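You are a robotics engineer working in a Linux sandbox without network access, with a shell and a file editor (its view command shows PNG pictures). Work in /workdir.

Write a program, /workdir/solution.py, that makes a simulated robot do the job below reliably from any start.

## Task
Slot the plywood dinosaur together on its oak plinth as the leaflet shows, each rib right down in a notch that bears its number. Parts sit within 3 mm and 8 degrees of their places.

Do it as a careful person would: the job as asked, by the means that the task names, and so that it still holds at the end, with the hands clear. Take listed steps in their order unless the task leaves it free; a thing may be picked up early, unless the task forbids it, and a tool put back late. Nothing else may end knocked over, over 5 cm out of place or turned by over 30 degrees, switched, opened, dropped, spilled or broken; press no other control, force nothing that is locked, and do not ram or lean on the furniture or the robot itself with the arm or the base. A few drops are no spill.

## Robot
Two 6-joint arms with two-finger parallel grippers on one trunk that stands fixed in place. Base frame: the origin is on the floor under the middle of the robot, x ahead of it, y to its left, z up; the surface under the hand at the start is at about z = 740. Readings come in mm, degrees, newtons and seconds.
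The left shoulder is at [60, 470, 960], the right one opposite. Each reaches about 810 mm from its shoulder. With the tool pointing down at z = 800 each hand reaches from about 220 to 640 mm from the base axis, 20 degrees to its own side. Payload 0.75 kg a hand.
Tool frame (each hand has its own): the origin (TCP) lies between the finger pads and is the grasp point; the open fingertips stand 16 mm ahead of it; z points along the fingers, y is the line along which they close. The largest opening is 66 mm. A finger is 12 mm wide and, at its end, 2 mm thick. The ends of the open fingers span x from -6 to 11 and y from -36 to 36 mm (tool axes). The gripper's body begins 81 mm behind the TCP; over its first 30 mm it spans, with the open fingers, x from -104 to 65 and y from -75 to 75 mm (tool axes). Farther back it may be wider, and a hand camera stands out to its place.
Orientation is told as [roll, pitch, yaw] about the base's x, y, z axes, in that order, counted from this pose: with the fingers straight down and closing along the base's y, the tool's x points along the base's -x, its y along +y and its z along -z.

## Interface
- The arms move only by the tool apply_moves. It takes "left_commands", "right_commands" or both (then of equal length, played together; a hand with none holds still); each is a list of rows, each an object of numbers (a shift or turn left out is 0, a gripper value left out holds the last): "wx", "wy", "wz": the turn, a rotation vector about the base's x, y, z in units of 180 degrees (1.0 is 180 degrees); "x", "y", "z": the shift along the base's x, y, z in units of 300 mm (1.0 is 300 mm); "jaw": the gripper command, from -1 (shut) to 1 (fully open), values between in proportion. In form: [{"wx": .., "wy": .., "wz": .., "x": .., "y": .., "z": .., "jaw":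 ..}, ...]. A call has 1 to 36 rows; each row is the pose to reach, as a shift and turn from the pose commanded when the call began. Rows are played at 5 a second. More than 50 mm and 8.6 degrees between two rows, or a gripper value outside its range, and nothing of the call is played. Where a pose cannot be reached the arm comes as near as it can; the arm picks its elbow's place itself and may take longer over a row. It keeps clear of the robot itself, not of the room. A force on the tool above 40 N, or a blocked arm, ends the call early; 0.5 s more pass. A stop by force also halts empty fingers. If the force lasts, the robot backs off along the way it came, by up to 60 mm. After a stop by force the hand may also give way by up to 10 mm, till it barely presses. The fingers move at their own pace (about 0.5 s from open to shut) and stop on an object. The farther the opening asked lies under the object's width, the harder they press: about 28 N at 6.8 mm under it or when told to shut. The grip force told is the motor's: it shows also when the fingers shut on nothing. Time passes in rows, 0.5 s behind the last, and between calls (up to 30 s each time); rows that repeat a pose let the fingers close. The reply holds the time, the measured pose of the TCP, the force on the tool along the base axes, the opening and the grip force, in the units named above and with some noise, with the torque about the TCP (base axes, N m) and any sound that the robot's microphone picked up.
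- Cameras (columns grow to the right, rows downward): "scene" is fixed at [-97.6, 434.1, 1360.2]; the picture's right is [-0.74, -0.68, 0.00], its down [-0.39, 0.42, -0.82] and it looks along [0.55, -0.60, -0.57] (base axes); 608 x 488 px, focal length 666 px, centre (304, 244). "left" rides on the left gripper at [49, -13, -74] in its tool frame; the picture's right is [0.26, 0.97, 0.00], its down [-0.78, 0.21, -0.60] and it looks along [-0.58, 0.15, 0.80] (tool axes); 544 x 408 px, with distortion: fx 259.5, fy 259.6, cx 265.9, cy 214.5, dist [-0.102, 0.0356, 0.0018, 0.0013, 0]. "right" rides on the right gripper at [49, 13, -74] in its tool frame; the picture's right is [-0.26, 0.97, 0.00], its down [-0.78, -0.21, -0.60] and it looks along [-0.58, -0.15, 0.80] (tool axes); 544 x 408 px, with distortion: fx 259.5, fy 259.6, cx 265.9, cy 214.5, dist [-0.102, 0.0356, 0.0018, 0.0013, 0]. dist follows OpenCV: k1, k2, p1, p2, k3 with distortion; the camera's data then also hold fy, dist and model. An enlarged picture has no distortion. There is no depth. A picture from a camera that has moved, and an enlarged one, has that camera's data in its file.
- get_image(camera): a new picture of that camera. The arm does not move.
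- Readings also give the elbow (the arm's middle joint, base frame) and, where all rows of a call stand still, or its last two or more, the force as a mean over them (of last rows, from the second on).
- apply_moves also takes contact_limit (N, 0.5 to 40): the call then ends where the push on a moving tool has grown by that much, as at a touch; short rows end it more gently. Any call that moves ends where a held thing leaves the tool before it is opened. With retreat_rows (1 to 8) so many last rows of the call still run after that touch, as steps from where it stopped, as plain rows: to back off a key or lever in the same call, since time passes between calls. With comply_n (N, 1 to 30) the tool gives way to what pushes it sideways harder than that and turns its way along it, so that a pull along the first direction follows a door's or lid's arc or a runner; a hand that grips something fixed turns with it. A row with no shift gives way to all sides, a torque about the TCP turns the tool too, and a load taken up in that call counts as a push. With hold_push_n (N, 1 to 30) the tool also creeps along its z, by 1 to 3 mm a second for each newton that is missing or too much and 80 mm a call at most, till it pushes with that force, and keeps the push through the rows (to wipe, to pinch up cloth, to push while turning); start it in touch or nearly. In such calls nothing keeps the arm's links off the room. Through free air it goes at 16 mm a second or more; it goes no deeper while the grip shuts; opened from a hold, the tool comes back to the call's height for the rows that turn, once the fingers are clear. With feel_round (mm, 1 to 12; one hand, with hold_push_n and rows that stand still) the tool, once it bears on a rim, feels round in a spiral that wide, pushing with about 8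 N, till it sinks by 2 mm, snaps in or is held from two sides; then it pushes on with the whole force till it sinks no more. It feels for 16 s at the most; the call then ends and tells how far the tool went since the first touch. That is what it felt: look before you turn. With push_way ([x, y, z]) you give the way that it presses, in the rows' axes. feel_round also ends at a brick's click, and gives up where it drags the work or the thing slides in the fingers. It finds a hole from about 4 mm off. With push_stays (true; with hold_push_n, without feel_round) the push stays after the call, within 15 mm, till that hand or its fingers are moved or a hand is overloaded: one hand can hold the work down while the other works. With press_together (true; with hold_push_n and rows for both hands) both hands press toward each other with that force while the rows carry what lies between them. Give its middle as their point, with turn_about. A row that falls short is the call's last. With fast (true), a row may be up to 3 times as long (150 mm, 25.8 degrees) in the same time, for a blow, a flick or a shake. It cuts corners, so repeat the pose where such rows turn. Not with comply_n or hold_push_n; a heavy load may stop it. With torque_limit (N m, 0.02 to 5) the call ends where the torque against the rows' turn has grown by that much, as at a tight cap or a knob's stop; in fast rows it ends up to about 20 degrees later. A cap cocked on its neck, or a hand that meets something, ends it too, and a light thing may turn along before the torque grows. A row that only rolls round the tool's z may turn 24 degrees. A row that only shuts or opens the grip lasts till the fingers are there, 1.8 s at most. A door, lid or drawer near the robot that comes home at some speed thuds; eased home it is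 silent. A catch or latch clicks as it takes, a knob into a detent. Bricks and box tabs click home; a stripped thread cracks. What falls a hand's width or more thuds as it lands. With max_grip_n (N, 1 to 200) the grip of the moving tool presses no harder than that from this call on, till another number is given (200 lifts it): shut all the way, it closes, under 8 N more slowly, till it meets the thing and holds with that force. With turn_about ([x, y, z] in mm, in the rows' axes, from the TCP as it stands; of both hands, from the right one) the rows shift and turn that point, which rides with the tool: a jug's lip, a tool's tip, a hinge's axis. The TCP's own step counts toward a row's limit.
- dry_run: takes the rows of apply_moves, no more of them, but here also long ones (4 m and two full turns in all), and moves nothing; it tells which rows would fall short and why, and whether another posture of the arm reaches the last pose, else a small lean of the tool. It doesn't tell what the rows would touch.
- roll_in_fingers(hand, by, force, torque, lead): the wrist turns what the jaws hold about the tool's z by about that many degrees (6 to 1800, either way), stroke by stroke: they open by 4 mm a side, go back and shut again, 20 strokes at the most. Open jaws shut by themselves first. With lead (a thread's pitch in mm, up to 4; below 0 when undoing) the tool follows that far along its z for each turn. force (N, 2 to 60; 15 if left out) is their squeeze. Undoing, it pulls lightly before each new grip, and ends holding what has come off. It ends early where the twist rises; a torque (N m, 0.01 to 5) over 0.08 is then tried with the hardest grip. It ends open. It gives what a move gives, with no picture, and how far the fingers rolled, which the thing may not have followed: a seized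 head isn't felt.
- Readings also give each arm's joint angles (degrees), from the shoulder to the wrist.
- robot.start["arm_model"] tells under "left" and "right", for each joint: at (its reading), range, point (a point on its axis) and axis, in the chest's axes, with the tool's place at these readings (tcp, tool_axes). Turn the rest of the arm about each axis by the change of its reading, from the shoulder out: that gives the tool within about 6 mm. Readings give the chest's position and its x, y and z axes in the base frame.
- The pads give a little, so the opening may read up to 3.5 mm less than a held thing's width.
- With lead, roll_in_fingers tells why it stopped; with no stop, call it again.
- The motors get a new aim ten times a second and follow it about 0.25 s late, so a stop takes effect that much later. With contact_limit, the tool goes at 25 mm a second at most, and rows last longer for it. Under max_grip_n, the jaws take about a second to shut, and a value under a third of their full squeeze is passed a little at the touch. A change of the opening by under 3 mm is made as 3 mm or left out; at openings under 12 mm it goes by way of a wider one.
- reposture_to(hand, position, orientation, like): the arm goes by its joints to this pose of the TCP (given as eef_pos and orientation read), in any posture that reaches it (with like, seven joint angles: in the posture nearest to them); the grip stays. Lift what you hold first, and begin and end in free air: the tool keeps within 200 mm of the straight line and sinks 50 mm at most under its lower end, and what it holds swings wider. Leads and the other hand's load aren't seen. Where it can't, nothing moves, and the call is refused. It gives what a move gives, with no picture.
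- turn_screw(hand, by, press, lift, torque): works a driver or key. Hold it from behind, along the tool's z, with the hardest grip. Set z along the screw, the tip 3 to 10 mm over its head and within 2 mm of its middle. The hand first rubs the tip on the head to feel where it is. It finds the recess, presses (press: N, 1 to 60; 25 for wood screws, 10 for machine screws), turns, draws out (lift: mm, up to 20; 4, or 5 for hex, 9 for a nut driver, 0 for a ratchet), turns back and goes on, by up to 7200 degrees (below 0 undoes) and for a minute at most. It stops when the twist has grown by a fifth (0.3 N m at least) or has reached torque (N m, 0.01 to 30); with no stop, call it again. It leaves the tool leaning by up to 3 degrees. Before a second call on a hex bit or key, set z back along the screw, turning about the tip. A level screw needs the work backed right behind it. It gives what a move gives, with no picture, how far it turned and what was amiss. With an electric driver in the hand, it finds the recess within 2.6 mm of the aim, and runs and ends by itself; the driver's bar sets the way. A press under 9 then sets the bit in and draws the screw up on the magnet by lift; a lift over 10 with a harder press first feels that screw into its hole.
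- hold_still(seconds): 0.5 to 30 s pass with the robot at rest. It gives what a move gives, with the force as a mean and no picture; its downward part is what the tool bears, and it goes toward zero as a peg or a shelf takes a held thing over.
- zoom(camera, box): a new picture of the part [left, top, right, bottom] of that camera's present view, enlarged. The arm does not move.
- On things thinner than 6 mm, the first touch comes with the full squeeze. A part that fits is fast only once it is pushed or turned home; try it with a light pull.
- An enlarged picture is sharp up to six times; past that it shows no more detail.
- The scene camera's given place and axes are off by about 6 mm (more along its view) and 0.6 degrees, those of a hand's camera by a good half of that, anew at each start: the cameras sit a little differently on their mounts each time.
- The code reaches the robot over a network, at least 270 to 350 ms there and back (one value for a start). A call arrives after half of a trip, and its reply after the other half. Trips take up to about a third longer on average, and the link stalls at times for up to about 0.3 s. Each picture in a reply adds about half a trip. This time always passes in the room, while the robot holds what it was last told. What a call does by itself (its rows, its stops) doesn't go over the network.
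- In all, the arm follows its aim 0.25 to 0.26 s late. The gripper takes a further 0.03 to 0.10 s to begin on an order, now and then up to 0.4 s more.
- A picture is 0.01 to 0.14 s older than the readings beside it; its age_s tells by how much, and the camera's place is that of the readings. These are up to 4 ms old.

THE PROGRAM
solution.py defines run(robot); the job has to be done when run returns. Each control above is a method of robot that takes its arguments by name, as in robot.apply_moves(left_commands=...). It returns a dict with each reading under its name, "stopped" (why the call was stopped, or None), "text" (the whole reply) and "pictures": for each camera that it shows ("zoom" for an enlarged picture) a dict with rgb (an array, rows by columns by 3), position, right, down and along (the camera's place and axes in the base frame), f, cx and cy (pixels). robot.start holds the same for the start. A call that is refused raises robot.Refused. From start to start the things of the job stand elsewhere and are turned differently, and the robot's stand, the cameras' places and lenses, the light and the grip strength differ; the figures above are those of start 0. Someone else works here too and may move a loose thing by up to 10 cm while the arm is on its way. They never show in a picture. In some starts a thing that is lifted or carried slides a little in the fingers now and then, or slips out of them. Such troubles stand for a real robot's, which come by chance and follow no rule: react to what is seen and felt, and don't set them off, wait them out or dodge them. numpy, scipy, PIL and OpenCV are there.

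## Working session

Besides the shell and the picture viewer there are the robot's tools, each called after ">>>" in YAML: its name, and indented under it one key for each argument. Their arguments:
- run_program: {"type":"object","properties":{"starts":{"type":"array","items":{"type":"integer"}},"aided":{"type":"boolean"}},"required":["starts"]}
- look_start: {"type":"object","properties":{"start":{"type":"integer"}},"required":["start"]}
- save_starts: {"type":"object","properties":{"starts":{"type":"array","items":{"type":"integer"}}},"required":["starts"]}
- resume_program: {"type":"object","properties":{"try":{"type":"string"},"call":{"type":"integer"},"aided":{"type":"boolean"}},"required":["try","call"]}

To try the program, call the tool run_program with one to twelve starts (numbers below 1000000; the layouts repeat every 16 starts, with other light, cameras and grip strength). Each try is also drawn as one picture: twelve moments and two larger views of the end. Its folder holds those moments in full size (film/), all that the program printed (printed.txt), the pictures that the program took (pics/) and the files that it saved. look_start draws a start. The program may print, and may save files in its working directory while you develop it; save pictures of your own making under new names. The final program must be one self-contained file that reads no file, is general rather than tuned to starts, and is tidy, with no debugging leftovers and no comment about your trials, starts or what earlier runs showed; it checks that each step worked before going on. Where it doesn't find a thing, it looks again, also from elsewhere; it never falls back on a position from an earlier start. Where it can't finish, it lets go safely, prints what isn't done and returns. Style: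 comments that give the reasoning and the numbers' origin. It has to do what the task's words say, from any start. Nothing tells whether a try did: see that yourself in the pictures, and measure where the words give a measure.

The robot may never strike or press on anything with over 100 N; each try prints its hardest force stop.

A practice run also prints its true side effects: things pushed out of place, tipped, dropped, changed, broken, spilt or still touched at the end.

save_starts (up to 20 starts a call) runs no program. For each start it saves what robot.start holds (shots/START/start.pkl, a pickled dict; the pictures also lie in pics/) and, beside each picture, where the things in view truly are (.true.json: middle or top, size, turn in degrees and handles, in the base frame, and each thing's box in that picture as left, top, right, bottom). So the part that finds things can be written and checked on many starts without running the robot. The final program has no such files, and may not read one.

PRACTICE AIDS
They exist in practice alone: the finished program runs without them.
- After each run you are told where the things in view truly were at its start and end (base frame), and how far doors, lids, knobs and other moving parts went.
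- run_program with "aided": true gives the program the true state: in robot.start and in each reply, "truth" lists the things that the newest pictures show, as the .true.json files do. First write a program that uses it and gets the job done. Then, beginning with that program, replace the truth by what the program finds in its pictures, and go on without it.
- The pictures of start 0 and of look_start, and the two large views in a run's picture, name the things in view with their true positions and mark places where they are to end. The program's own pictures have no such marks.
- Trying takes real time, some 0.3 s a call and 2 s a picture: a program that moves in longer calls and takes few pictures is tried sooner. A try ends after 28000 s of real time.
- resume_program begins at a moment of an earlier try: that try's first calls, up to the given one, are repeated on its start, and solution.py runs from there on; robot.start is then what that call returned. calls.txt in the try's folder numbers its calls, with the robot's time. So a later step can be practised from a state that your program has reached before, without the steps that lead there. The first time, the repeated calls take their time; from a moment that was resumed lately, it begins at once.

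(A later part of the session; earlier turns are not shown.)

View /tmp/a.png

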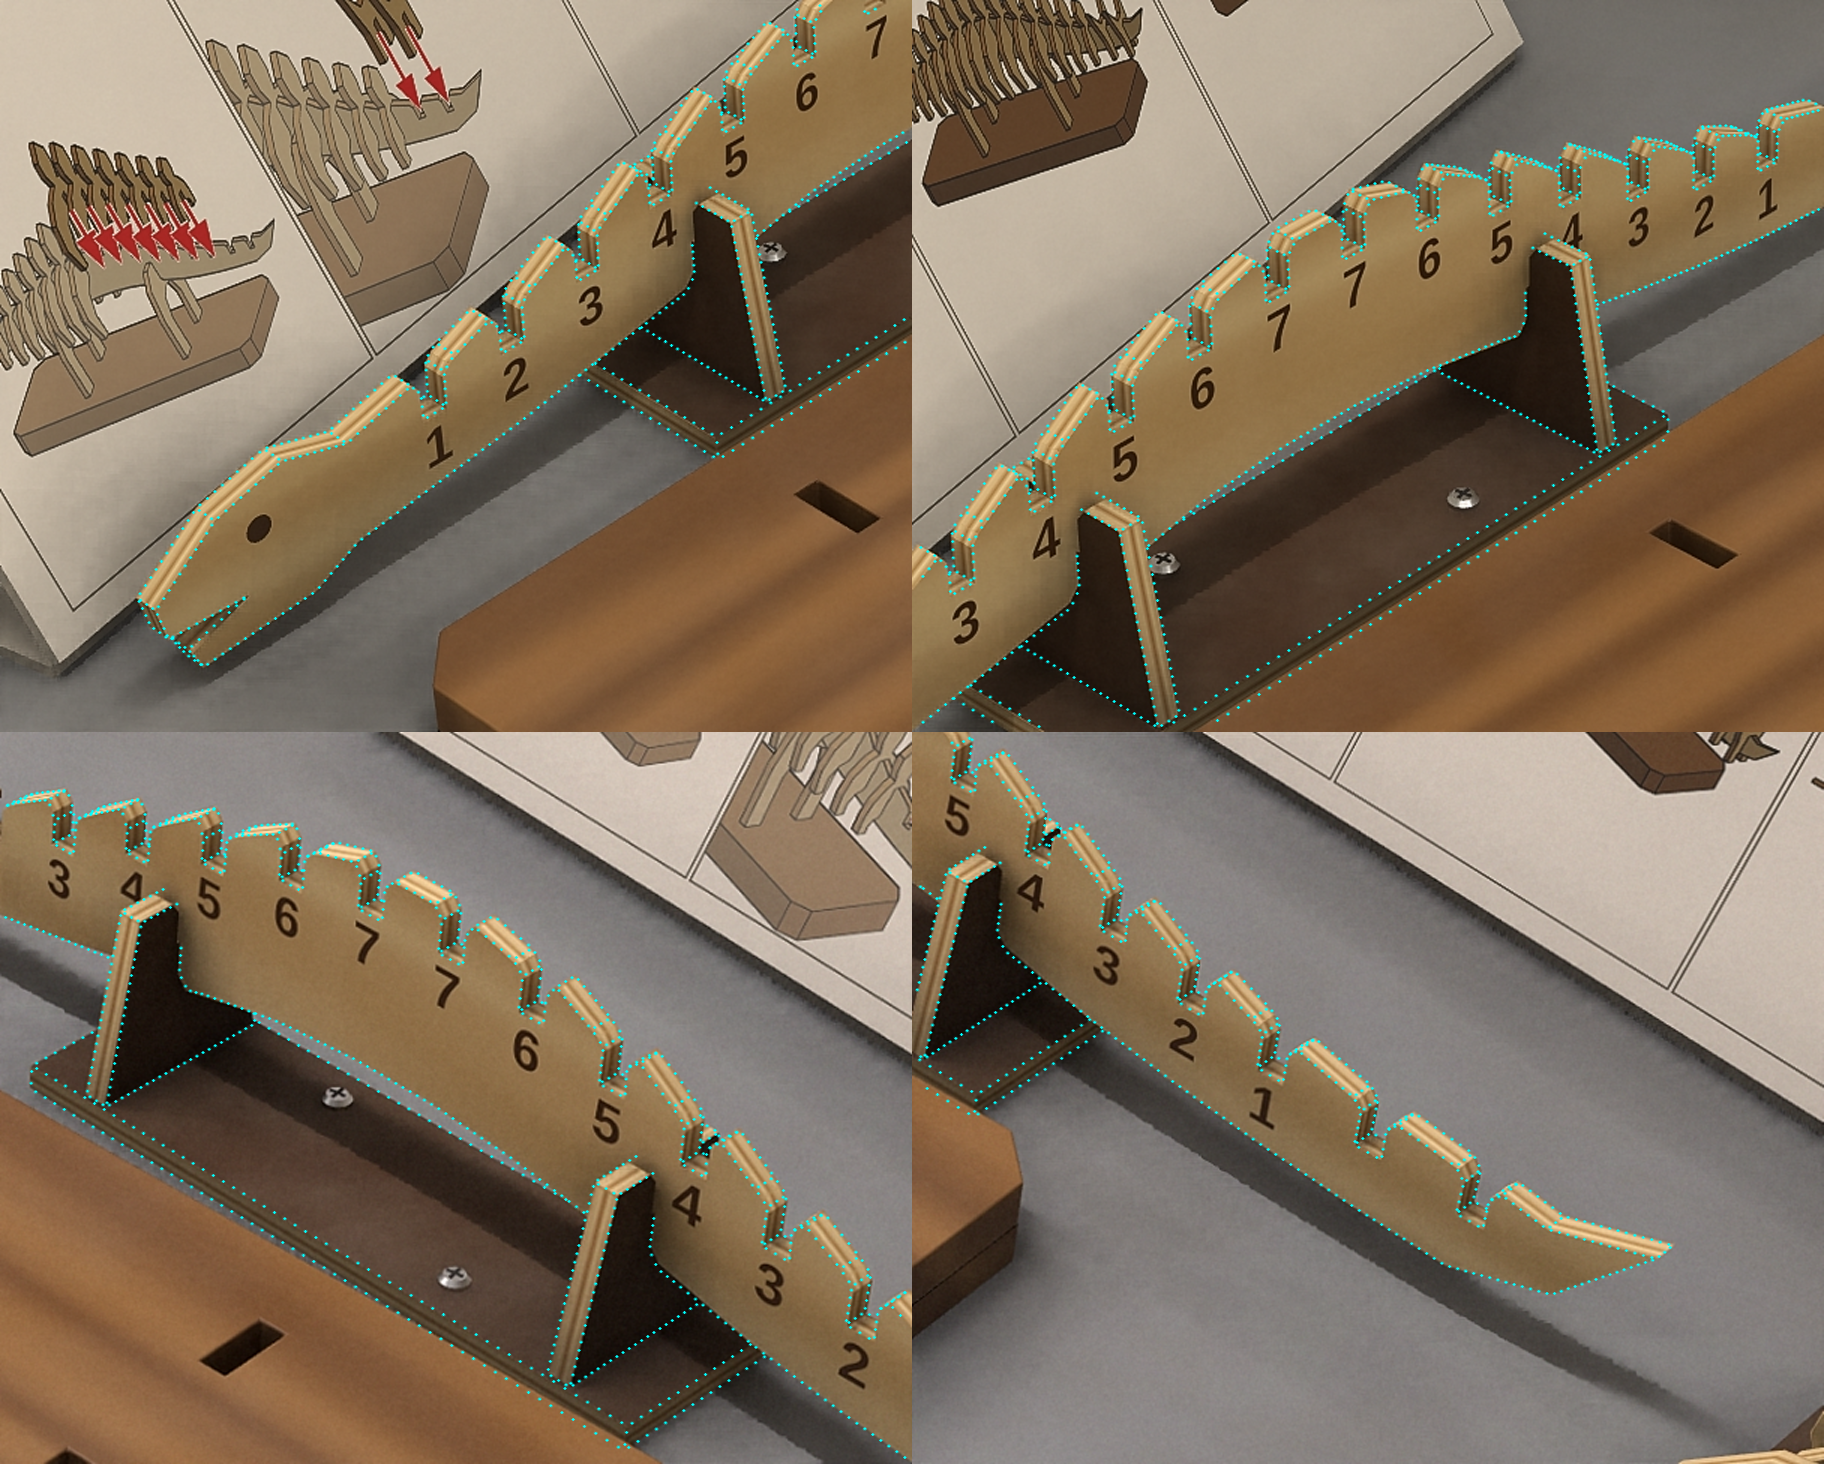

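```bash
cd /workdir; ls; ls dev runs; wc -l dev/*.py; cat dev/base1.py
```

```text
dev
dump.py
mont.py
pics
runs
shots
solution.py
start0
dev:
base0.py
base1.py
bb.pkl
cal.pkl
shapes0.py
vis1.py

runs:
002_start1
003_start0
004_start0
005_start8
006_start0
006_start1
006_start2
006_start8
   41 dev/base0.py
   84 dev/base1.py
   25 dev/shapes0.py
  233 dev/vis1.py
  383 total
import numpy as np, time, os, sys, pickle, cv2
from scipy.spatial.transform import Rotation as Rot
np.set_printoptions(precision=2,suppress=True,linewidth=200)
R0=np.diag([-1.,1,-1])
def rotv(v): return cv2.Rodrigues(np.asarray(v,float))[0]
def logr(R): return Rot.from_matrix(R).as_rotvec()
def rx(d): return rotv([np.radians(d),0,0])
def ry(d): return rotv([0,np.radians(d),0])
def rz(d): return rotv([0,0,np.radians(d)])
def T(p=(0,0,0),R=np.eye(3)):
    M=np.eye(4); M[:3,:3]=R; M[:3,3]=p; return M
def inv(M): return T(-M[:3,:3].T@M[:3,3],M[:3,:3].T)
def ortho(R):
    u,_,v=np.linalg.svd(R); return u@v
def unit(v): v=np.asarray(v,float); return v/np.linalg.norm(v)
def diff(A,B): return np.r_[A[:3,3]-B[:3,3],logr(A[:3,:3]@B[:3,:3].T)]
def camT(p): return T(p['position'],ortho(np.array([p['right'],p['down'],p['along']]).T))
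J6=[0,1,3,4,5,6]
class Chain:
    def __init__(s,m,chest):
        s.q0=np.radians(m['at'])[J6]; s.lim=np.radians(m['range'])[J6]
        s.p=np.array(m['point'])[J6]+chest; s.a=np.array([unit(m['axis'][j]) for j in J6])
        s.M=T(np.array(m['tcp'])+chest,ortho(np.array(m['tool_axes']).T))
    def fk(s,q,jac=False):
        G=np.eye(4); P=[];A=[]
        for j in range(6):
            P.append(G[:3,:3]@s.p[j]+G[:3,3]); A.append(G[:3,:3]@s.a[j])
            R=rotv(s.a[j]*(q[j]-s.q0[j])); G=G@T(s.p[j]-R@s.p[j],R)
        G=G@s.M
        if not jac: return G
        A=np.array(A); return G,np.vstack([np.cross(A,G[:3,3]-np.array(P)).T,A.T])
    def ik(s,M,q):
        q=np.array(q); W=np.array([1,1,1,200,200,200.])
        for _ in range(60):
            G,J=s.fk(q,True); e=diff(M,G)*W; J=J*W[:,None]
            if np.abs(e).max()<1e-3: break
            d=np.linalg.solve(J.T@J+np.eye(6)*4,J.T@e); d*=min(1,0.3/np.abs(d).max())
            q=np.clip(q+d,s.lim[:,0],s.lim[:,1])
        return q,np.abs(e).max()
class Bot:
    def __init__(s,robot):
        s.robot=robot; s.r=dict(robot.start); s.log=[]; s.pics=[]
        s.ch={h:Chain(robot.start['arm_model'][h],np.array([0,0,960.])) for h in('left','right')}
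        s.cmd={h:s.pose(h) for h in s.ch}
        s.TC={h:inv(s.pose(h))@camT(robot.start['pictures'][h]) for h in s.ch}
    def upd(s,r,tag=''):
        s.r.update(r)
        s.log.append((tag,{k:v for k,v in r.items() if k!='pictures'},{h:c.copy() for h,c in s.cmd.items()}))
        return r
    def pose(s,h):
        return T(s.r[h+'_eef_pos'],Rot.from_euler('xyz',s.r[h+'_orientation'],degrees=True).as_matrix()@R0)
    def q(s,h): return s.ch[h].ik(s.pose(h),np.radians(s.r[h+'_joint angles'])[J6])[0]
    def play(s,h,poses,jaw=None,tag='move',**kw):
        for k in range(0,len(poses),36):
            rows=[]
            for M in poses[k:k+36]:
                d=diff(M,s.cmd[h]); row=dict(zip(('x','y','z','wx','wy','wz'),map(float,np.r_[d[:3]/300,d[3:]/np.pi])))
                if jaw is not None: row['jaw']=jaw
                rows.append(row)
            r=s.robot.apply_moves(**{h+'_commands':rows},**kw)
            s.cmd[h]=M; s.upd(r,tag)
            if r['stopped']: print('STOP',r['stopped']); s.cmd[h]=s.pose(h); break
        return r
    def line(s,A,B,step=40,ang=8):
        d=diff(B,A); n=int(max(1,np.ceil(np.linalg.norm(d[:3])/step),np.ceil(np.degrees(np.linalg.norm(d[3:]))/ang)))
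        return [T(A[:3,3]+d[:3]*i/n,rotv(d[3:]*i/n)@A[:3,:3]) for i in range(1,n+1)]
    def go(s,h,M,hold=1,fix=0,step=40,**kw):
        q,e=s.ch[h].ik(M,s.q(h))
        if e>1: print('UNREACH',h,M[:3,3],e)
        r=s.play(h,s.line(s.cmd[h],M,step)+[M]*hold,**kw)
        for _ in range(fix):
            d=diff(M,s.pose(h)); C=s.cmd[h]; C=T(C[:3,3]+d[:3],rotv(d[3:])@C[:3,:3])
            r=s.play(h,s.line(s.cmd[h],C)+[C]*hold,**kw)
        d=diff(s.pose(h),M); print(h,'go',M[:3,3],'err',d[:3],np.degrees(d[3:]),'F',s.r[h+'_force'],'gap',s.r[h+'_finger_gap'],'t',s.r['t'])
        return r
    def keep(s,r,c,name):
        p=dict(list(r['pictures'].values())[0]); p['cam']=c; p['name']=name; p['truth']=r.get('truth'); p['read']={k:v for k,v in s.r.items() if k.startswith(('left','right'))}
        s.pics.append(p); return p
    def zoom(s,c,box,name=''): return s.keep(s.robot.zoom(camera=c,box=[float(v) for v in box]),c,name)
    def img(s,c,name=''): return s.keep(s.robot.get_image(camera=c),c,name)
    def look(s,h,target,along,dist,down):
        z=unit(along); x=unit(np.cross(down,z)); C=T(np.array(target)-dist*z,np.array([x,np.cross(z,x),z]).T)
        return C@inv(s.TC[h])
    def save(s): pickle.dump(dict(log=s.log,pics=s.pics,start={k:v for k,v in s.robot.start.items()}),open('log.pkl','wb'))
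```

```bash
cd /workdir; cat dev/vis1.py; cat dev/shapes0.py
```

```text
from base1 import *
def ap(M,P): return np.asarray(P,float)@M[:3,:3].T+M[:3,3]
BACK,FACE,EDGE,DARK,HOLE,OAK,OAKSIDE,RIM=range(8)
COL=np.log(np.array([[125,125,123],[175,140,75],[210,172,105],[92,70,56],[60,45,32],[155,100,52],[90,55,28],[130,100,55]],float))
class Shape:
    def __init__(s,outline,thick,flat=False,holes=(),cap=FACE,side=EDGE,step=2.0):
        s.B=np.eye(3) if flat else np.array([[1.,0,0],[0,0,-1],[0,1,0]])   # columns a,b,n
        s.lo,s.hi=(-thick,0.) if flat else (-thick/2,thick/2)
        s.cap,s.side=cap,side
        o=np.array(outline,float)
        if np.sum(o[:,0]*np.roll(o[:,1],-1)-o[:,1]*np.roll(o[:,0],-1))<0: o=o[::-1]
        s.o=o; s.e=np.roll(o,-1,0)-o; s.holes=[np.array(h,float) for h in holes]
        s.box=np.array([[*o.min(0),s.lo],[*o.max(0),s.hi]])
        P=[];D=[];I=[]
        def add(a,b,key):
            L=np.linalg.norm(b-a); n=max(1,round(L/step))
            for k in range(n): P.append(a+(b-a)*(k+.5)/n); D.append((b-a)/L); I.append((*key,(k+.5)/n))
        for i,(a,b) in enumerate(zip(o,o+s.e)):
            for w in(s.lo,s.hi): add(np.r_[a,w],np.r_[b,w],(0,i))
            add(np.r_[a,s.lo],np.r_[a,s.hi],(1,i))
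        for j,h in enumerate(s.holes):
            c=[(h[0],h[1]),(h[2],h[1]),(h[2],h[3]),(h[0],h[3])]
            for i in range(4): add(np.r_[c[i],s.hi],np.r_[c[(i+1)%4],s.hi],(2+j,i))
        s.P=np.array(P)@s.B.T; s.D=np.array(D)@s.B.T; s.I=np.array(I)
    def cast(s,o,d):
        o=o@s.B; d=d@s.B; d=np.where(np.abs(d)<1e-9,1e-9,d)
        t=(s.box[:,None]-o)/d; lo=t.min(0); hi=t.max(0)
        k=np.flatnonzero((lo.max(1)<hi.min(1))&(hi.min(1)>0))
        out=np.full(len(d),np.inf); face=np.zeros(len(d),int); mat=np.zeros(len(d),int)
        if len(k)==0: return out,face,mat
        d=d[k]; tin=np.maximum(lo[k,2],0)[:,None]; tout=hi[k,2][:,None]; w=s.o-o[:2]
        den=d[:,:1]*s.e[:,1]-d[:,1:2]*s.e[:,0]; den[den==0]=1e-12
        te=(w[:,0]*s.e[:,1]-w[:,1]*s.e[:,0])/den
        u=(w[:,0]*d[:,1:2]-w[:,1]*d[:,:1])/den
        ok=(u>=0)&(u<1)
        inside=(ok&(te<tin)).sum(1)%2==1
        te=np.where(ok&(te>=tin)&(te<tout),te,np.inf)
        out[k]=np.where(inside,tin[:,0],te.min(1)); face[k]=np.where(inside,-1,te.argmin(1))
        m=np.where(inside,s.cap,s.side)
        x=o[:2]+tin*d[:,:2]
        for h in s.holes: m[inside&(x>h[:2]).all(1)&(x<h[2:]).all(1)]=HOLE
        mat[k]=m
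        return out,face,mat
def cast(scene,d):
    best=np.full(len(d),np.inf); who=np.full(len(d),-1); face=np.zeros(len(d),int); mat=np.zeros(len(d),int)
    for i,(sh,M) in enumerate(scene):
        t,f,m=sh.cast(-M[:3,3]@M[:3,:3],d@M[:3,:3]); k=t<best
        best[k]=t[k]; who[k]=i; face[k]=f[k]; mat[k]=m[k]
    return best,who,face,mat
class Pic:
    def __init__(s,p):
        s.p=p; rgb=np.asarray(p['rgb']); s.f=p['f']; s.c=np.array([p['cx'],p['cy']]); s.read=camT(p)
        if 'dist' in p:
            K=np.array([[p['f'],0,p['cx']-.5],[0,p['fy'],p['cy']-.5],[0,0,1]]); K2=K.copy(); K2[1,1]=p['f']
            mx,my=cv2.initUndistortRectifyMap(K,np.array(p['dist']),None,K2,rgb.shape[1::-1],cv2.CV_32FC1)
            rgb=cv2.remap(rgb,mx,my,cv2.INTER_CUBIC)
        s.c=s.c-.5
        s.rgb=rgb; s.im=rgb.astype(np.float32)+6; s.mask=np.zeros(rgb.shape[:2],np.uint8); s.grads={}
    def uv(s,X): return X[...,:2]/X[...,2:]*s.f+s.c
    def ray(s,u): u=np.asarray(u,float); return np.c_[(u-s.c)/s.f,np.ones(len(u))]
    def free(s,u,m=3):
        h,w=s.mask.shape; ok=(u[:,0]>m)&(u[:,1]>m)&(u[:,0]<w-1-m)&(u[:,1]<h-1-m)
        i=u[ok].round().astype(int); ok[ok]=s.mask[i[:,1],i[:,0]]==0
        return ok
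    def at(s,im,u): return cv2.remap(im,u[...,0].astype(np.float32),u[...,1].astype(np.float32),cv2.INTER_LINEAR,borderMode=cv2.BORDER_REPLICATE)
def edges(pic,scene,ids,clear=2.0):
    X=np.vstack([ap(scene[i][1],scene[i][0].P) for i in ids]); D=np.vstack([scene[i][0].D@scene[i][1][:3,:3].T for i in ids])
    own=np.concatenate([np.full(len(scene[i][0].P),i) for i in ids]); idx=np.concatenate([np.arange(len(scene[i][0].P)) for i in ids])
    k=np.flatnonzero(X[:,2]>20); k=k[pic.free(pic.uv(X[k]))]
    k=k[cast(scene,X[k])[0]>1-0.15/X[k,2]]
    X=X[k];D=D[k];own=own[k];idx=idx[k]
    u=pic.uv(X); t=pic.uv(X+D*0.1)-u; L=np.linalg.norm(t,axis=1); t/=L[:,None]+1e-9; n=np.c_[t[:,1],-t[:,0]]
    _,who,face,mat=(a.reshape(4,-1) for a in cast(scene,pic.ray(np.vstack([u+n*o for o in(-clear,-.05,.05,clear)]))))
    ok=(mat[0]==mat[1])&(mat[2]==mat[3])&((who[1]!=who[2])|(face[1]!=face[2])|(mat[1]!=mat[2]))&(L*X[:,2]/pic.f>0.025)
    return dict(X=X[ok],u=u[ok],n=n[ok],a=mat[1][ok],b=mat[2][ok],own=own[ok],idx=idx[ok],same=(who[1]==who[2])[ok])
def draw(pic,scene,ids=None,k=2,box=None):
    im=cv2.resize(pic.rgb,None,fx=k,fy=k,interpolation=cv2.INTER_CUBIC)
    im[cv2.resize(pic.mask,None,fx=k,fy=k,interpolation=cv2.INTER_NEAREST)>0,2]=90
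    E=edges(pic,scene,range(len(scene)) if ids is None else ids,0.05)
    for u in (E['u']+.5)*k-.5: cv2.circle(im,(int(u[0]*16),int(u[1]*16)),14,(0,255,255),-1,cv2.LINE_AA,4)
    if box: im=im[box[1]*k:box[3]*k,box[0]*k:box[2]*k]
    return im
def show(ims,f='/tmp/a.png',cols=2):
    h=max(i.shape[0] for i in ims); w=max(i.shape[1] for i in ims); r=(len(ims)+cols-1)//cols
    m=np.zeros((h*r,w*min(cols,len(ims)),3),np.uint8)
    for k,i in enumerate(ims): m[k//cols*h:k//cols*h+i.shape[0],k%cols*w:k%cols*w+i.shape[1]]=i
    cv2.imwrite(f,m[...,::-1])
WH=np.linalg.inv(np.ones((3,3))*0.3**2+np.eye(3)*0.04**2)
def jac(pic,X,M):
    # d(u)/d(xi), xi=(shift, turn) in frame M
    z=X[:,2]; A=np.zeros((len(X),2,3)); A[:,0,0]=A[:,1,1]=pic.f/z; A[:,:,2]=-X[:,:2]*(pic.f/z**2)[:,None]
    A=A@M[:3,:3]; L=ap(inv(M),X)
    return np.concatenate([A,np.cross(L[:,None,:],A)],2)
def step(M,xi): return M@T(xi[:3],rotv(xi[3:]))
def match(pic,E,reach,K=3):
    """up to K candidate edges along each sample's normal: offsets and scores"""
    s=np.arange(-reach-3,reach+3.01,0.5); n=E['n']; t=np.c_[-n[:,1],n[:,0]]
    U=E['u'][:,None]+n[:,None]*s[None,:,None]
    prof=sum(pic.at(pic.im,U+t[:,None]*o) for o in(-1.2,0,1.2))
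    L=len(s); cut=lambda o: prof[:,6+o:L-6+o]
    A=cut(-5)+cut(-4)+cut(-3); B=cut(5)+cut(4)+cut(3); s=s[6:-6]
    g=(cut(2)-cut(-2))/prof.mean(1,keepdims=True); lum=g.mean(2,keepdims=True)
    g=np.sqrt((lum[...,0])**2+4*((g-lum)**2).mean(2))
    d=COL[E['b']]-COL[E['a']]; hole=(E['a']==HOLE)|(E['b']==HOLE)
    S=0.3**2*np.ones((3,3))+np.where(hole,.12,.045)[:,None,None]**2*np.eye(3)+0.3**2*d[:,:,None]*d[:,None,:]
    e=np.log(B/A)-d[:,None]; gate=np.exp(-0.25*np.einsum('nsi,nij,nsj->ns',e,np.linalg.inv(S),e,optimize=True))
    a,b,c=g[:,:-2],g[:,1:-1],g[:,2:]
    sc=np.where((b>a)&(b>=c),gate[:,1:-1]*b**2/(b**2+0.12**2),0)
    off=s[1:-1]+0.25*(a-c)/np.minimum(a-2*b+c,-1e-6)
    k=np.argsort(-sc,1)[:,:K]; plain=np.isin(E['a'],(FACE,EDGE))&np.isin(E['b'],(FACE,EDGE))|(E['a']==E['b'])
    return np.take_along_axis(off,k,1).clip(-reach,reach),np.take_along_axis(sc,k,1),plain
def solve(J,off,sc,W,x0,scales):
    x=np.zeros(J.shape[1])
    for c in scales:
        p=sc*np.exp(-0.5*((off-(J@x)[:,None])/c)**2); tot=p.sum(1)+1e-9
        r=(p*off).sum(1)/tot; w=tot/(tot+0.1)*sc.max(1)*0.3
        H=J.T@(J*w[:,None])+W; x=np.linalg.solve(H,J.T@(w*r)-W@x0)
    return x,H,r-J@x,w
def refine(pics,scene,ids,M,sig=(20,20,20,.1,.1,.1),reaches=(8,4,3),plainw=0.3):
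    M0=M; scene=list(scene); rel=[inv(M)@scene[i][1] for i in ids]; W=np.diag(1/np.array(sig,float)**2)
    for reach in reaches:
        J=[];r=[];w=[]
        for pic in pics:
            E=edges(pic,scene,ids)
            if len(E['u'])==0: continue
            off,conf,plain=match(pic,E,reach)
            J.append(np.einsum('nk,nkj->nj',E['n'],jac(pic,E['X'],M))); r.append(off); w.append(conf*np.where(plain,plainw*(reach<=4),1)[:,None])
        J=np.vstack(J); r=np.concatenate(r); w=np.concatenate(w)
        D=inv(M0)@M; x0=np.r_[D[:3,3],logr(D[:3,:3])]
        xi,H,res,ww=solve(J,r,w,W,x0,np.geomspace(reach*.6,max(.5,reach/6),8))
        M=step(M,xi)
        for i,L in zip(ids,rel): scene[i]=(scene[i][0],M@L)
    return M,dict(n=len(r),good=float(((np.abs(res)<1)&(ww>.03)).mean()),rms=float(np.sqrt(np.average(res**2,weights=ww+1e-12))),sd=np.sqrt(np.diag(np.linalg.inv(H))),H=H)
def pnp(pic,P,u,M):
    from scipy.optimize import least_squares
    r=least_squares(lambda x:(pic.uv(ap(step(M,x),P))-np.array(u)).ravel(),np.zeros(6),x_scale=[1,1,1,.01,.01,.01])
    return step(M,r.x),r.fun
def rectify(pic,M,a,b,o,ra,rb,k=4,grid=10):
    A,B=np.meshgrid(np.arange(ra[0],ra[1],1/k),np.arange(rb[1],rb[0],-1/k))
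    X=ap(M,np.array(o)+A[...,None]*np.array(a)+B[...,None]*np.array(b))
    u=pic.uv(X).astype(np.float32); im=cv2.remap(pic.rgb,u[...,0],u[...,1],cv2.INTER_CUBIC)
    if grid:
        ov=im.copy()
        for x in range(int(np.ceil(ra[0]/grid))*grid,int(ra[1]),grid):
            c=int(round((x-ra[0])*k)); cv2.line(ov,(c,0),(c,im.shape[0]),(0,255,255),1); cv2.putText(im,str(x),(c+2,10),0,.35,(255,255,0))
        for y in range(int(np.ceil(rb[0]/grid))*grid,int(rb[1]),grid):
            c=int(round((rb[1]-y)*k)); cv2.line(ov,(0,c),(im.shape[1],c),(0,255,255),1); cv2.putText(im,str(y),(2,c-2),0,.35,(255,255,0))
        im=cv2.addWeighted(im,.75,ov,.25,0)
    return im
def plinth(c=10,mu=66,mv=29,w=7,l=19,L=160,Wd=60):
    o=[(sx*a,sy*b) for sx,sy,r in((1,1,0),(-1,1,1),(-1,-1,0),(1,-1,1)) for a,b in ([(Wd,L-c),(Wd-c,L)][::-1] if r else [(Wd,L-c),(Wd-c,L)])]
    return Shape(o,22,True,[(a*mv-l/2,b*mu-w/2,a*mv+l/2,b*mu+w/2) for a in(-1,1) for b in(-1,1)],OAK,OAKSIDE,3)
def darkmask(pic,thr=62):
    b=cv2.GaussianBlur(pic.rgb,(0,0),1).astype(float)
    m=((b.max(2)<thr)&(b[...,0]-b[...,2]<14)).astype(np.uint8)
    m=cv2.morphologyEx(m,cv2.MORPH_OPEN,np.ones((3,3)))
    n,l,st,_=cv2.connectedComponentsWithStats(m)
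    m=np.isin(l,[i for i in range(1,n) if st[i,4]>2500]).astype(np.uint8)
    pic.mask=cv2.dilate(m,np.ones((9,9)))
    return pic
def shapefit(views,make,par,sig,free,reaches=(4,3,2,2,2),psig=(20,20,20,.1,.1,.1),plainw=0.3):
    """views: list of [pics, M]; make(par)->list of (shape,pose) in the object's frame; the first `free` solids give edges."""
    par=np.array(par,float); p0=par.copy(); n=len(par); V=len(views)
    for reach in reaches:
        base=make(par); Js=[];r=[];w=[]
        # vertex-level derivative of every sample
        dP=[]
        for k in range(n):
            p=par.copy(); p[k]+=1e-3; alt=make(p); dP.append([ (ap(b[1],resample(b[0],a[0]))-ap(a[1],a[0].P))/1e-3 for a,b in zip(base[:free],alt)])
        dP=[np.stack([dP[k][i] for k in range(n)],2) for i in range(free)]
        for v,(pics,M) in enumerate(views):
            sc=[(s,M@L) for s,L in base]
            for pic in pics:
                E=edges(pic,sc,range(free))
                if len(E['u'])==0: continue
                off,conf,plain=match(pic,E,reach); J=np.einsum('nk,nkj->nj',E['n'],jac(pic,E['X'],M))
                G=np.stack([dP[o][i] for o,i in zip(E['own'],E['idx'])])
                A=np.zeros((len(J),n+6*V)); A[:,:n]=np.einsum('nj,njk->nk',J[:,:3],G); A[:,n+6*v:n+6*v+6]=J
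                Js.append(A); r.append(off); w.append(conf*np.where(plain,plainw,1)[:,None])
        J=np.vstack(Js); r=np.concatenate(r); w=np.concatenate(w); W=np.diag(1/np.r_[np.ones(n)*sig,np.tile(psig,V)]**2); x0=np.r_[par-p0,np.zeros(6*V)]
        x,H,res,ww=solve(J,r,w,W,x0,np.geomspace(reach*.6,max(.5,reach/6),8))
        par+=x[:n]
        for v in range(V): views[v][1]=step(views[v][1],x[n+6*v:n+6*v+6])
    return par,np.sqrt(np.diag(np.linalg.inv(H)))[:n]*.5,round(float(np.sqrt(np.average(res**2,weights=ww))),2)
def resample(b,a):
    # samples of shape a carried over to the slightly different shape b
    kind,i,f=a.I[:,0].astype(int),a.I[:,1].astype(int),a.I[:,2]; L=a.P@a.B; out=L.copy(); N=len(a.o)
    k=kind==0; out[k,:2]=b.o[i[k]]+b.e[i[k]]*f[k,None]; out[k,2]=np.where(np.abs(L[k,2]-a.lo)<1e-6,b.lo,b.hi)
    k=kind==1; out[k,:2]=b.o[i[k]]; out[k,2]=b.lo+(b.hi-b.lo)*f[k]
    for j,h in enumerate(b.holes):
        c=np.array([(h[0],h[1]),(h[2],h[1]),(h[2],h[3]),(h[0],h[3])]); k=kind==2+j
        out[k,:2]=c[i[k]]+(c[(i[k]+1)%4]-c[i[k]])*f[k,None]
    return out@a.B.T
def plinth2(p):
    c,c2,y1,y2,mv,w,l,Wd=p; L=160
    o=[(sx*a,sy*b) for sx,sy,r in((1,1,0),(-1,1,1),(-1,-1,0),(1,-1,1)) for a,b in ([(Wd,L-c),(Wd-c2,L)][::-1] if r else [(Wd,L-c),(Wd-c2,L)])]
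    return [(Shape(o,22,True,[(a*mv-l/2,b-w/2,a*mv+l/2,b+w/2) for a in(-1,1) for b in(y1,y2)],OAK,OAKSIDE,3),np.eye(4))]
def rack2(p):
    L,W,h,l,w,x0=p
    return Shape([(-L+x0,-W),(L+x0,-W),(L+x0,W),(-L+x0,W)],h,True,[(30*k-w/2,-l,30*k+w/2,l) for k in range(-4,5)],DARK,RIM,3)
def truthof(d):
    tr={}
    for t in d['start']['truth']:
        tr[t['name']+('L' if t['centre'][1]>-200 else 'R')*('leg' in t['name'])]=t
    return tr
def nominal_mount(h):
    s=1 if h=='right' else -1
    r=unit([-.2588*s,.9659,0]); a=unit([-.5774,-.1547*s,.8016]); a=unit(a-r*(a@r))
    return T([48.6,12.9*s,-73.5],np.array([r,np.cross(a,r),a]).T)
FING=np.array([-1.36,8.65,-11.8,14.6,2.85,2.85,15.1,0,1.56])
def finger_pts(gap,sg,p=FING):
    x0,x1,b0,b1,i0,i1,o,dy,t=p
    V=np.array([(x0,0,16),(x1,0,16),(x0,t,16),(x1,t,16),(b0,i0,-14),(b1,i1,-14),(b0,o,-14),(b1,o,-14)],float)
    V[:,1]=(V[:,1]+gap/2+dy)*sg; return V
def finger_edges(pic,C,gap,p=FING):
    out=[]
    for sg in(-1,1):
        V=finger_pts(gap,sg,p); u=pic.uv(ap(C,V)); h=cv2.convexHull(u.astype(np.float32),returnPoints=False)[:,0]
        for i,j in zip(h,np.roll(h,-1)):
            if min(i,j)>3: continue
            L=np.linalg.norm(u[j]-u[i]); n=int(min(L/2,16)); t=(u[j]-u[i])/L
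            for f in (np.arange(n)+1)/(n+1): out.append((sg,i,j,f,t[1],-t[0]))
    return np.array(out)
def finger_X(S,gap,p):
    V={sg:finger_pts(gap,sg,p) for sg in(-1,1)}
    return np.array([V[s[0]][int(s[1])]*(1-s[3])+V[s[0]][int(s[2])]*s[3] for s in S])
def finger_match(pic,u,n,reach):
    s=np.arange(-reach-3,reach+3.01,.5); prof=pic.at(pic.im,u[:,None]+n[:,None]*s[None,:,None]).mean(2)
    L=len(s); cut=lambda o: prof[:,6+o:L-6+o]; s=s[6:-6]
    g=(cut(2)-cut(-2))/prof.mean(1,keepdims=True); a,b,c=g[:,:-2],g[:,1:-1],g[:,2:]
    gate=np.clip(np.log(cut(5)/cut(-5))/.5,0,1)*(cut(-5)<95)
    sc=np.where((b>a)&(b>=c),gate[:,1:-1]*b**2/(b**2+.15**2),0)*pic.free(u)[:,None]; off=s[1:-1]+0.25*(a-c)/np.minimum(a-2*b+c,-1e-6)
    k=np.argsort(-sc,1)[:,:2]; return np.take_along_axis(off,k,1).clip(-reach,reach),np.take_along_axis(sc,k,1)
from vis1 import *
def mirror(h):
    h=[tuple(p) for p in h]
    return h+[(-x,z) for x,z in h[::-1] if x>1e-6]
def ribhalf(k):
    W=16+5*k;S=18+6*k;N=S+14;h=23+3*k;pw=9.5+.5*k
    return np.array([(0,N+h),(pw,N+.66*h),(pw,N+.36*h),(7,N),(.57*W,N-4),(.9*W,20+5*k),(W,9+3*k),(.8*W,0),(.6*W,0),(.63*W,2+3*k),(.45*W,S-19),(5.5,S-13),(3.3,S-10),(3.3,S)])
LEG=np.array([(3.3,88),(3.3,97),(5.8,100),(20,100),(34,86),(40,58),(38,12),(37,0),(21,0),(20,12),(22,48),(14,66),(0,70)],float)
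SPIKE=np.array([(8,38),(25,63),(27,61),(16,22),(14,0),(5.5,0),(3.3,4),(3.3,22)],float)
NU=np.r_[np.arange(-143,144,22),169,195]; fl=[29,34,41,49.4,57.4,63.7,67]; NF=np.array(fl+fl[::-1]+[23.7,21.3])
def backbone0():
    o=[(-217.7,21),(-200.8,34.5),(-182.8,39),(-166.3,34.5)]
    top=lambda u: np.interp(u,np.r_[-166,NU,212],np.r_[34.5,NF+11,30])
    for u,f in zip(NU,NF): o+=[(u-6,top(u-6)),(u-3.3,top(u-6)-3),(u-3.3,f),(u+3.3,f),(u+3.3,top(u+6)-3),(u+6,top(u+6))]
    o+=[(212,30),(235.3,37.5),(216,15.3),(192,7),(169,8.7),(143,11.3),(121,14),(99,17),(77,20.5)]
    mid=[(72,21.7),(69.3,25),(69.3,34),(62.7,34),(62.7,26.3),(60,23.3),(55,24.5),(33,28.2),(11,30)]
    o+=mid+[(-x,z) for x,z in mid[::-1]]+[(-77,20.5),(-99,17),(-121,14),(-143,11.3),(-166.8,8.3),(-178.8,2.5),(-208.8,.5),(-211.5,7),(-195.5,11.3),(-215.5,12.3)]
    return np.array(o,float)
RACK=rack2([140,55,18,46,6.8,0]); PLINTH=plinth2([12,12,-66,66,29,7,19,60])[0][0]
ORDER={'L':['s',1,2,5,3,4,7,6,'l'],'R':[2,'s',1,4,3,7,5,6,'l']}
def stand(p):
    L,W,t,b,tp,h=p
    up=Shape([(-b,t),(b,t),(tp,h),(-tp,h)],6,cap=DARK,side=EDGE)
    return [(Shape([(-L,-W),(L,-W),(L,W),(-L,W)],t,True,(),DARK,RIM,3),T([0,0,t-6]))]+[(up,T([s*66,0,-6],rz(90))) for s in(-1,1)]
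STAND=[82,28,6,24,12,52]
```

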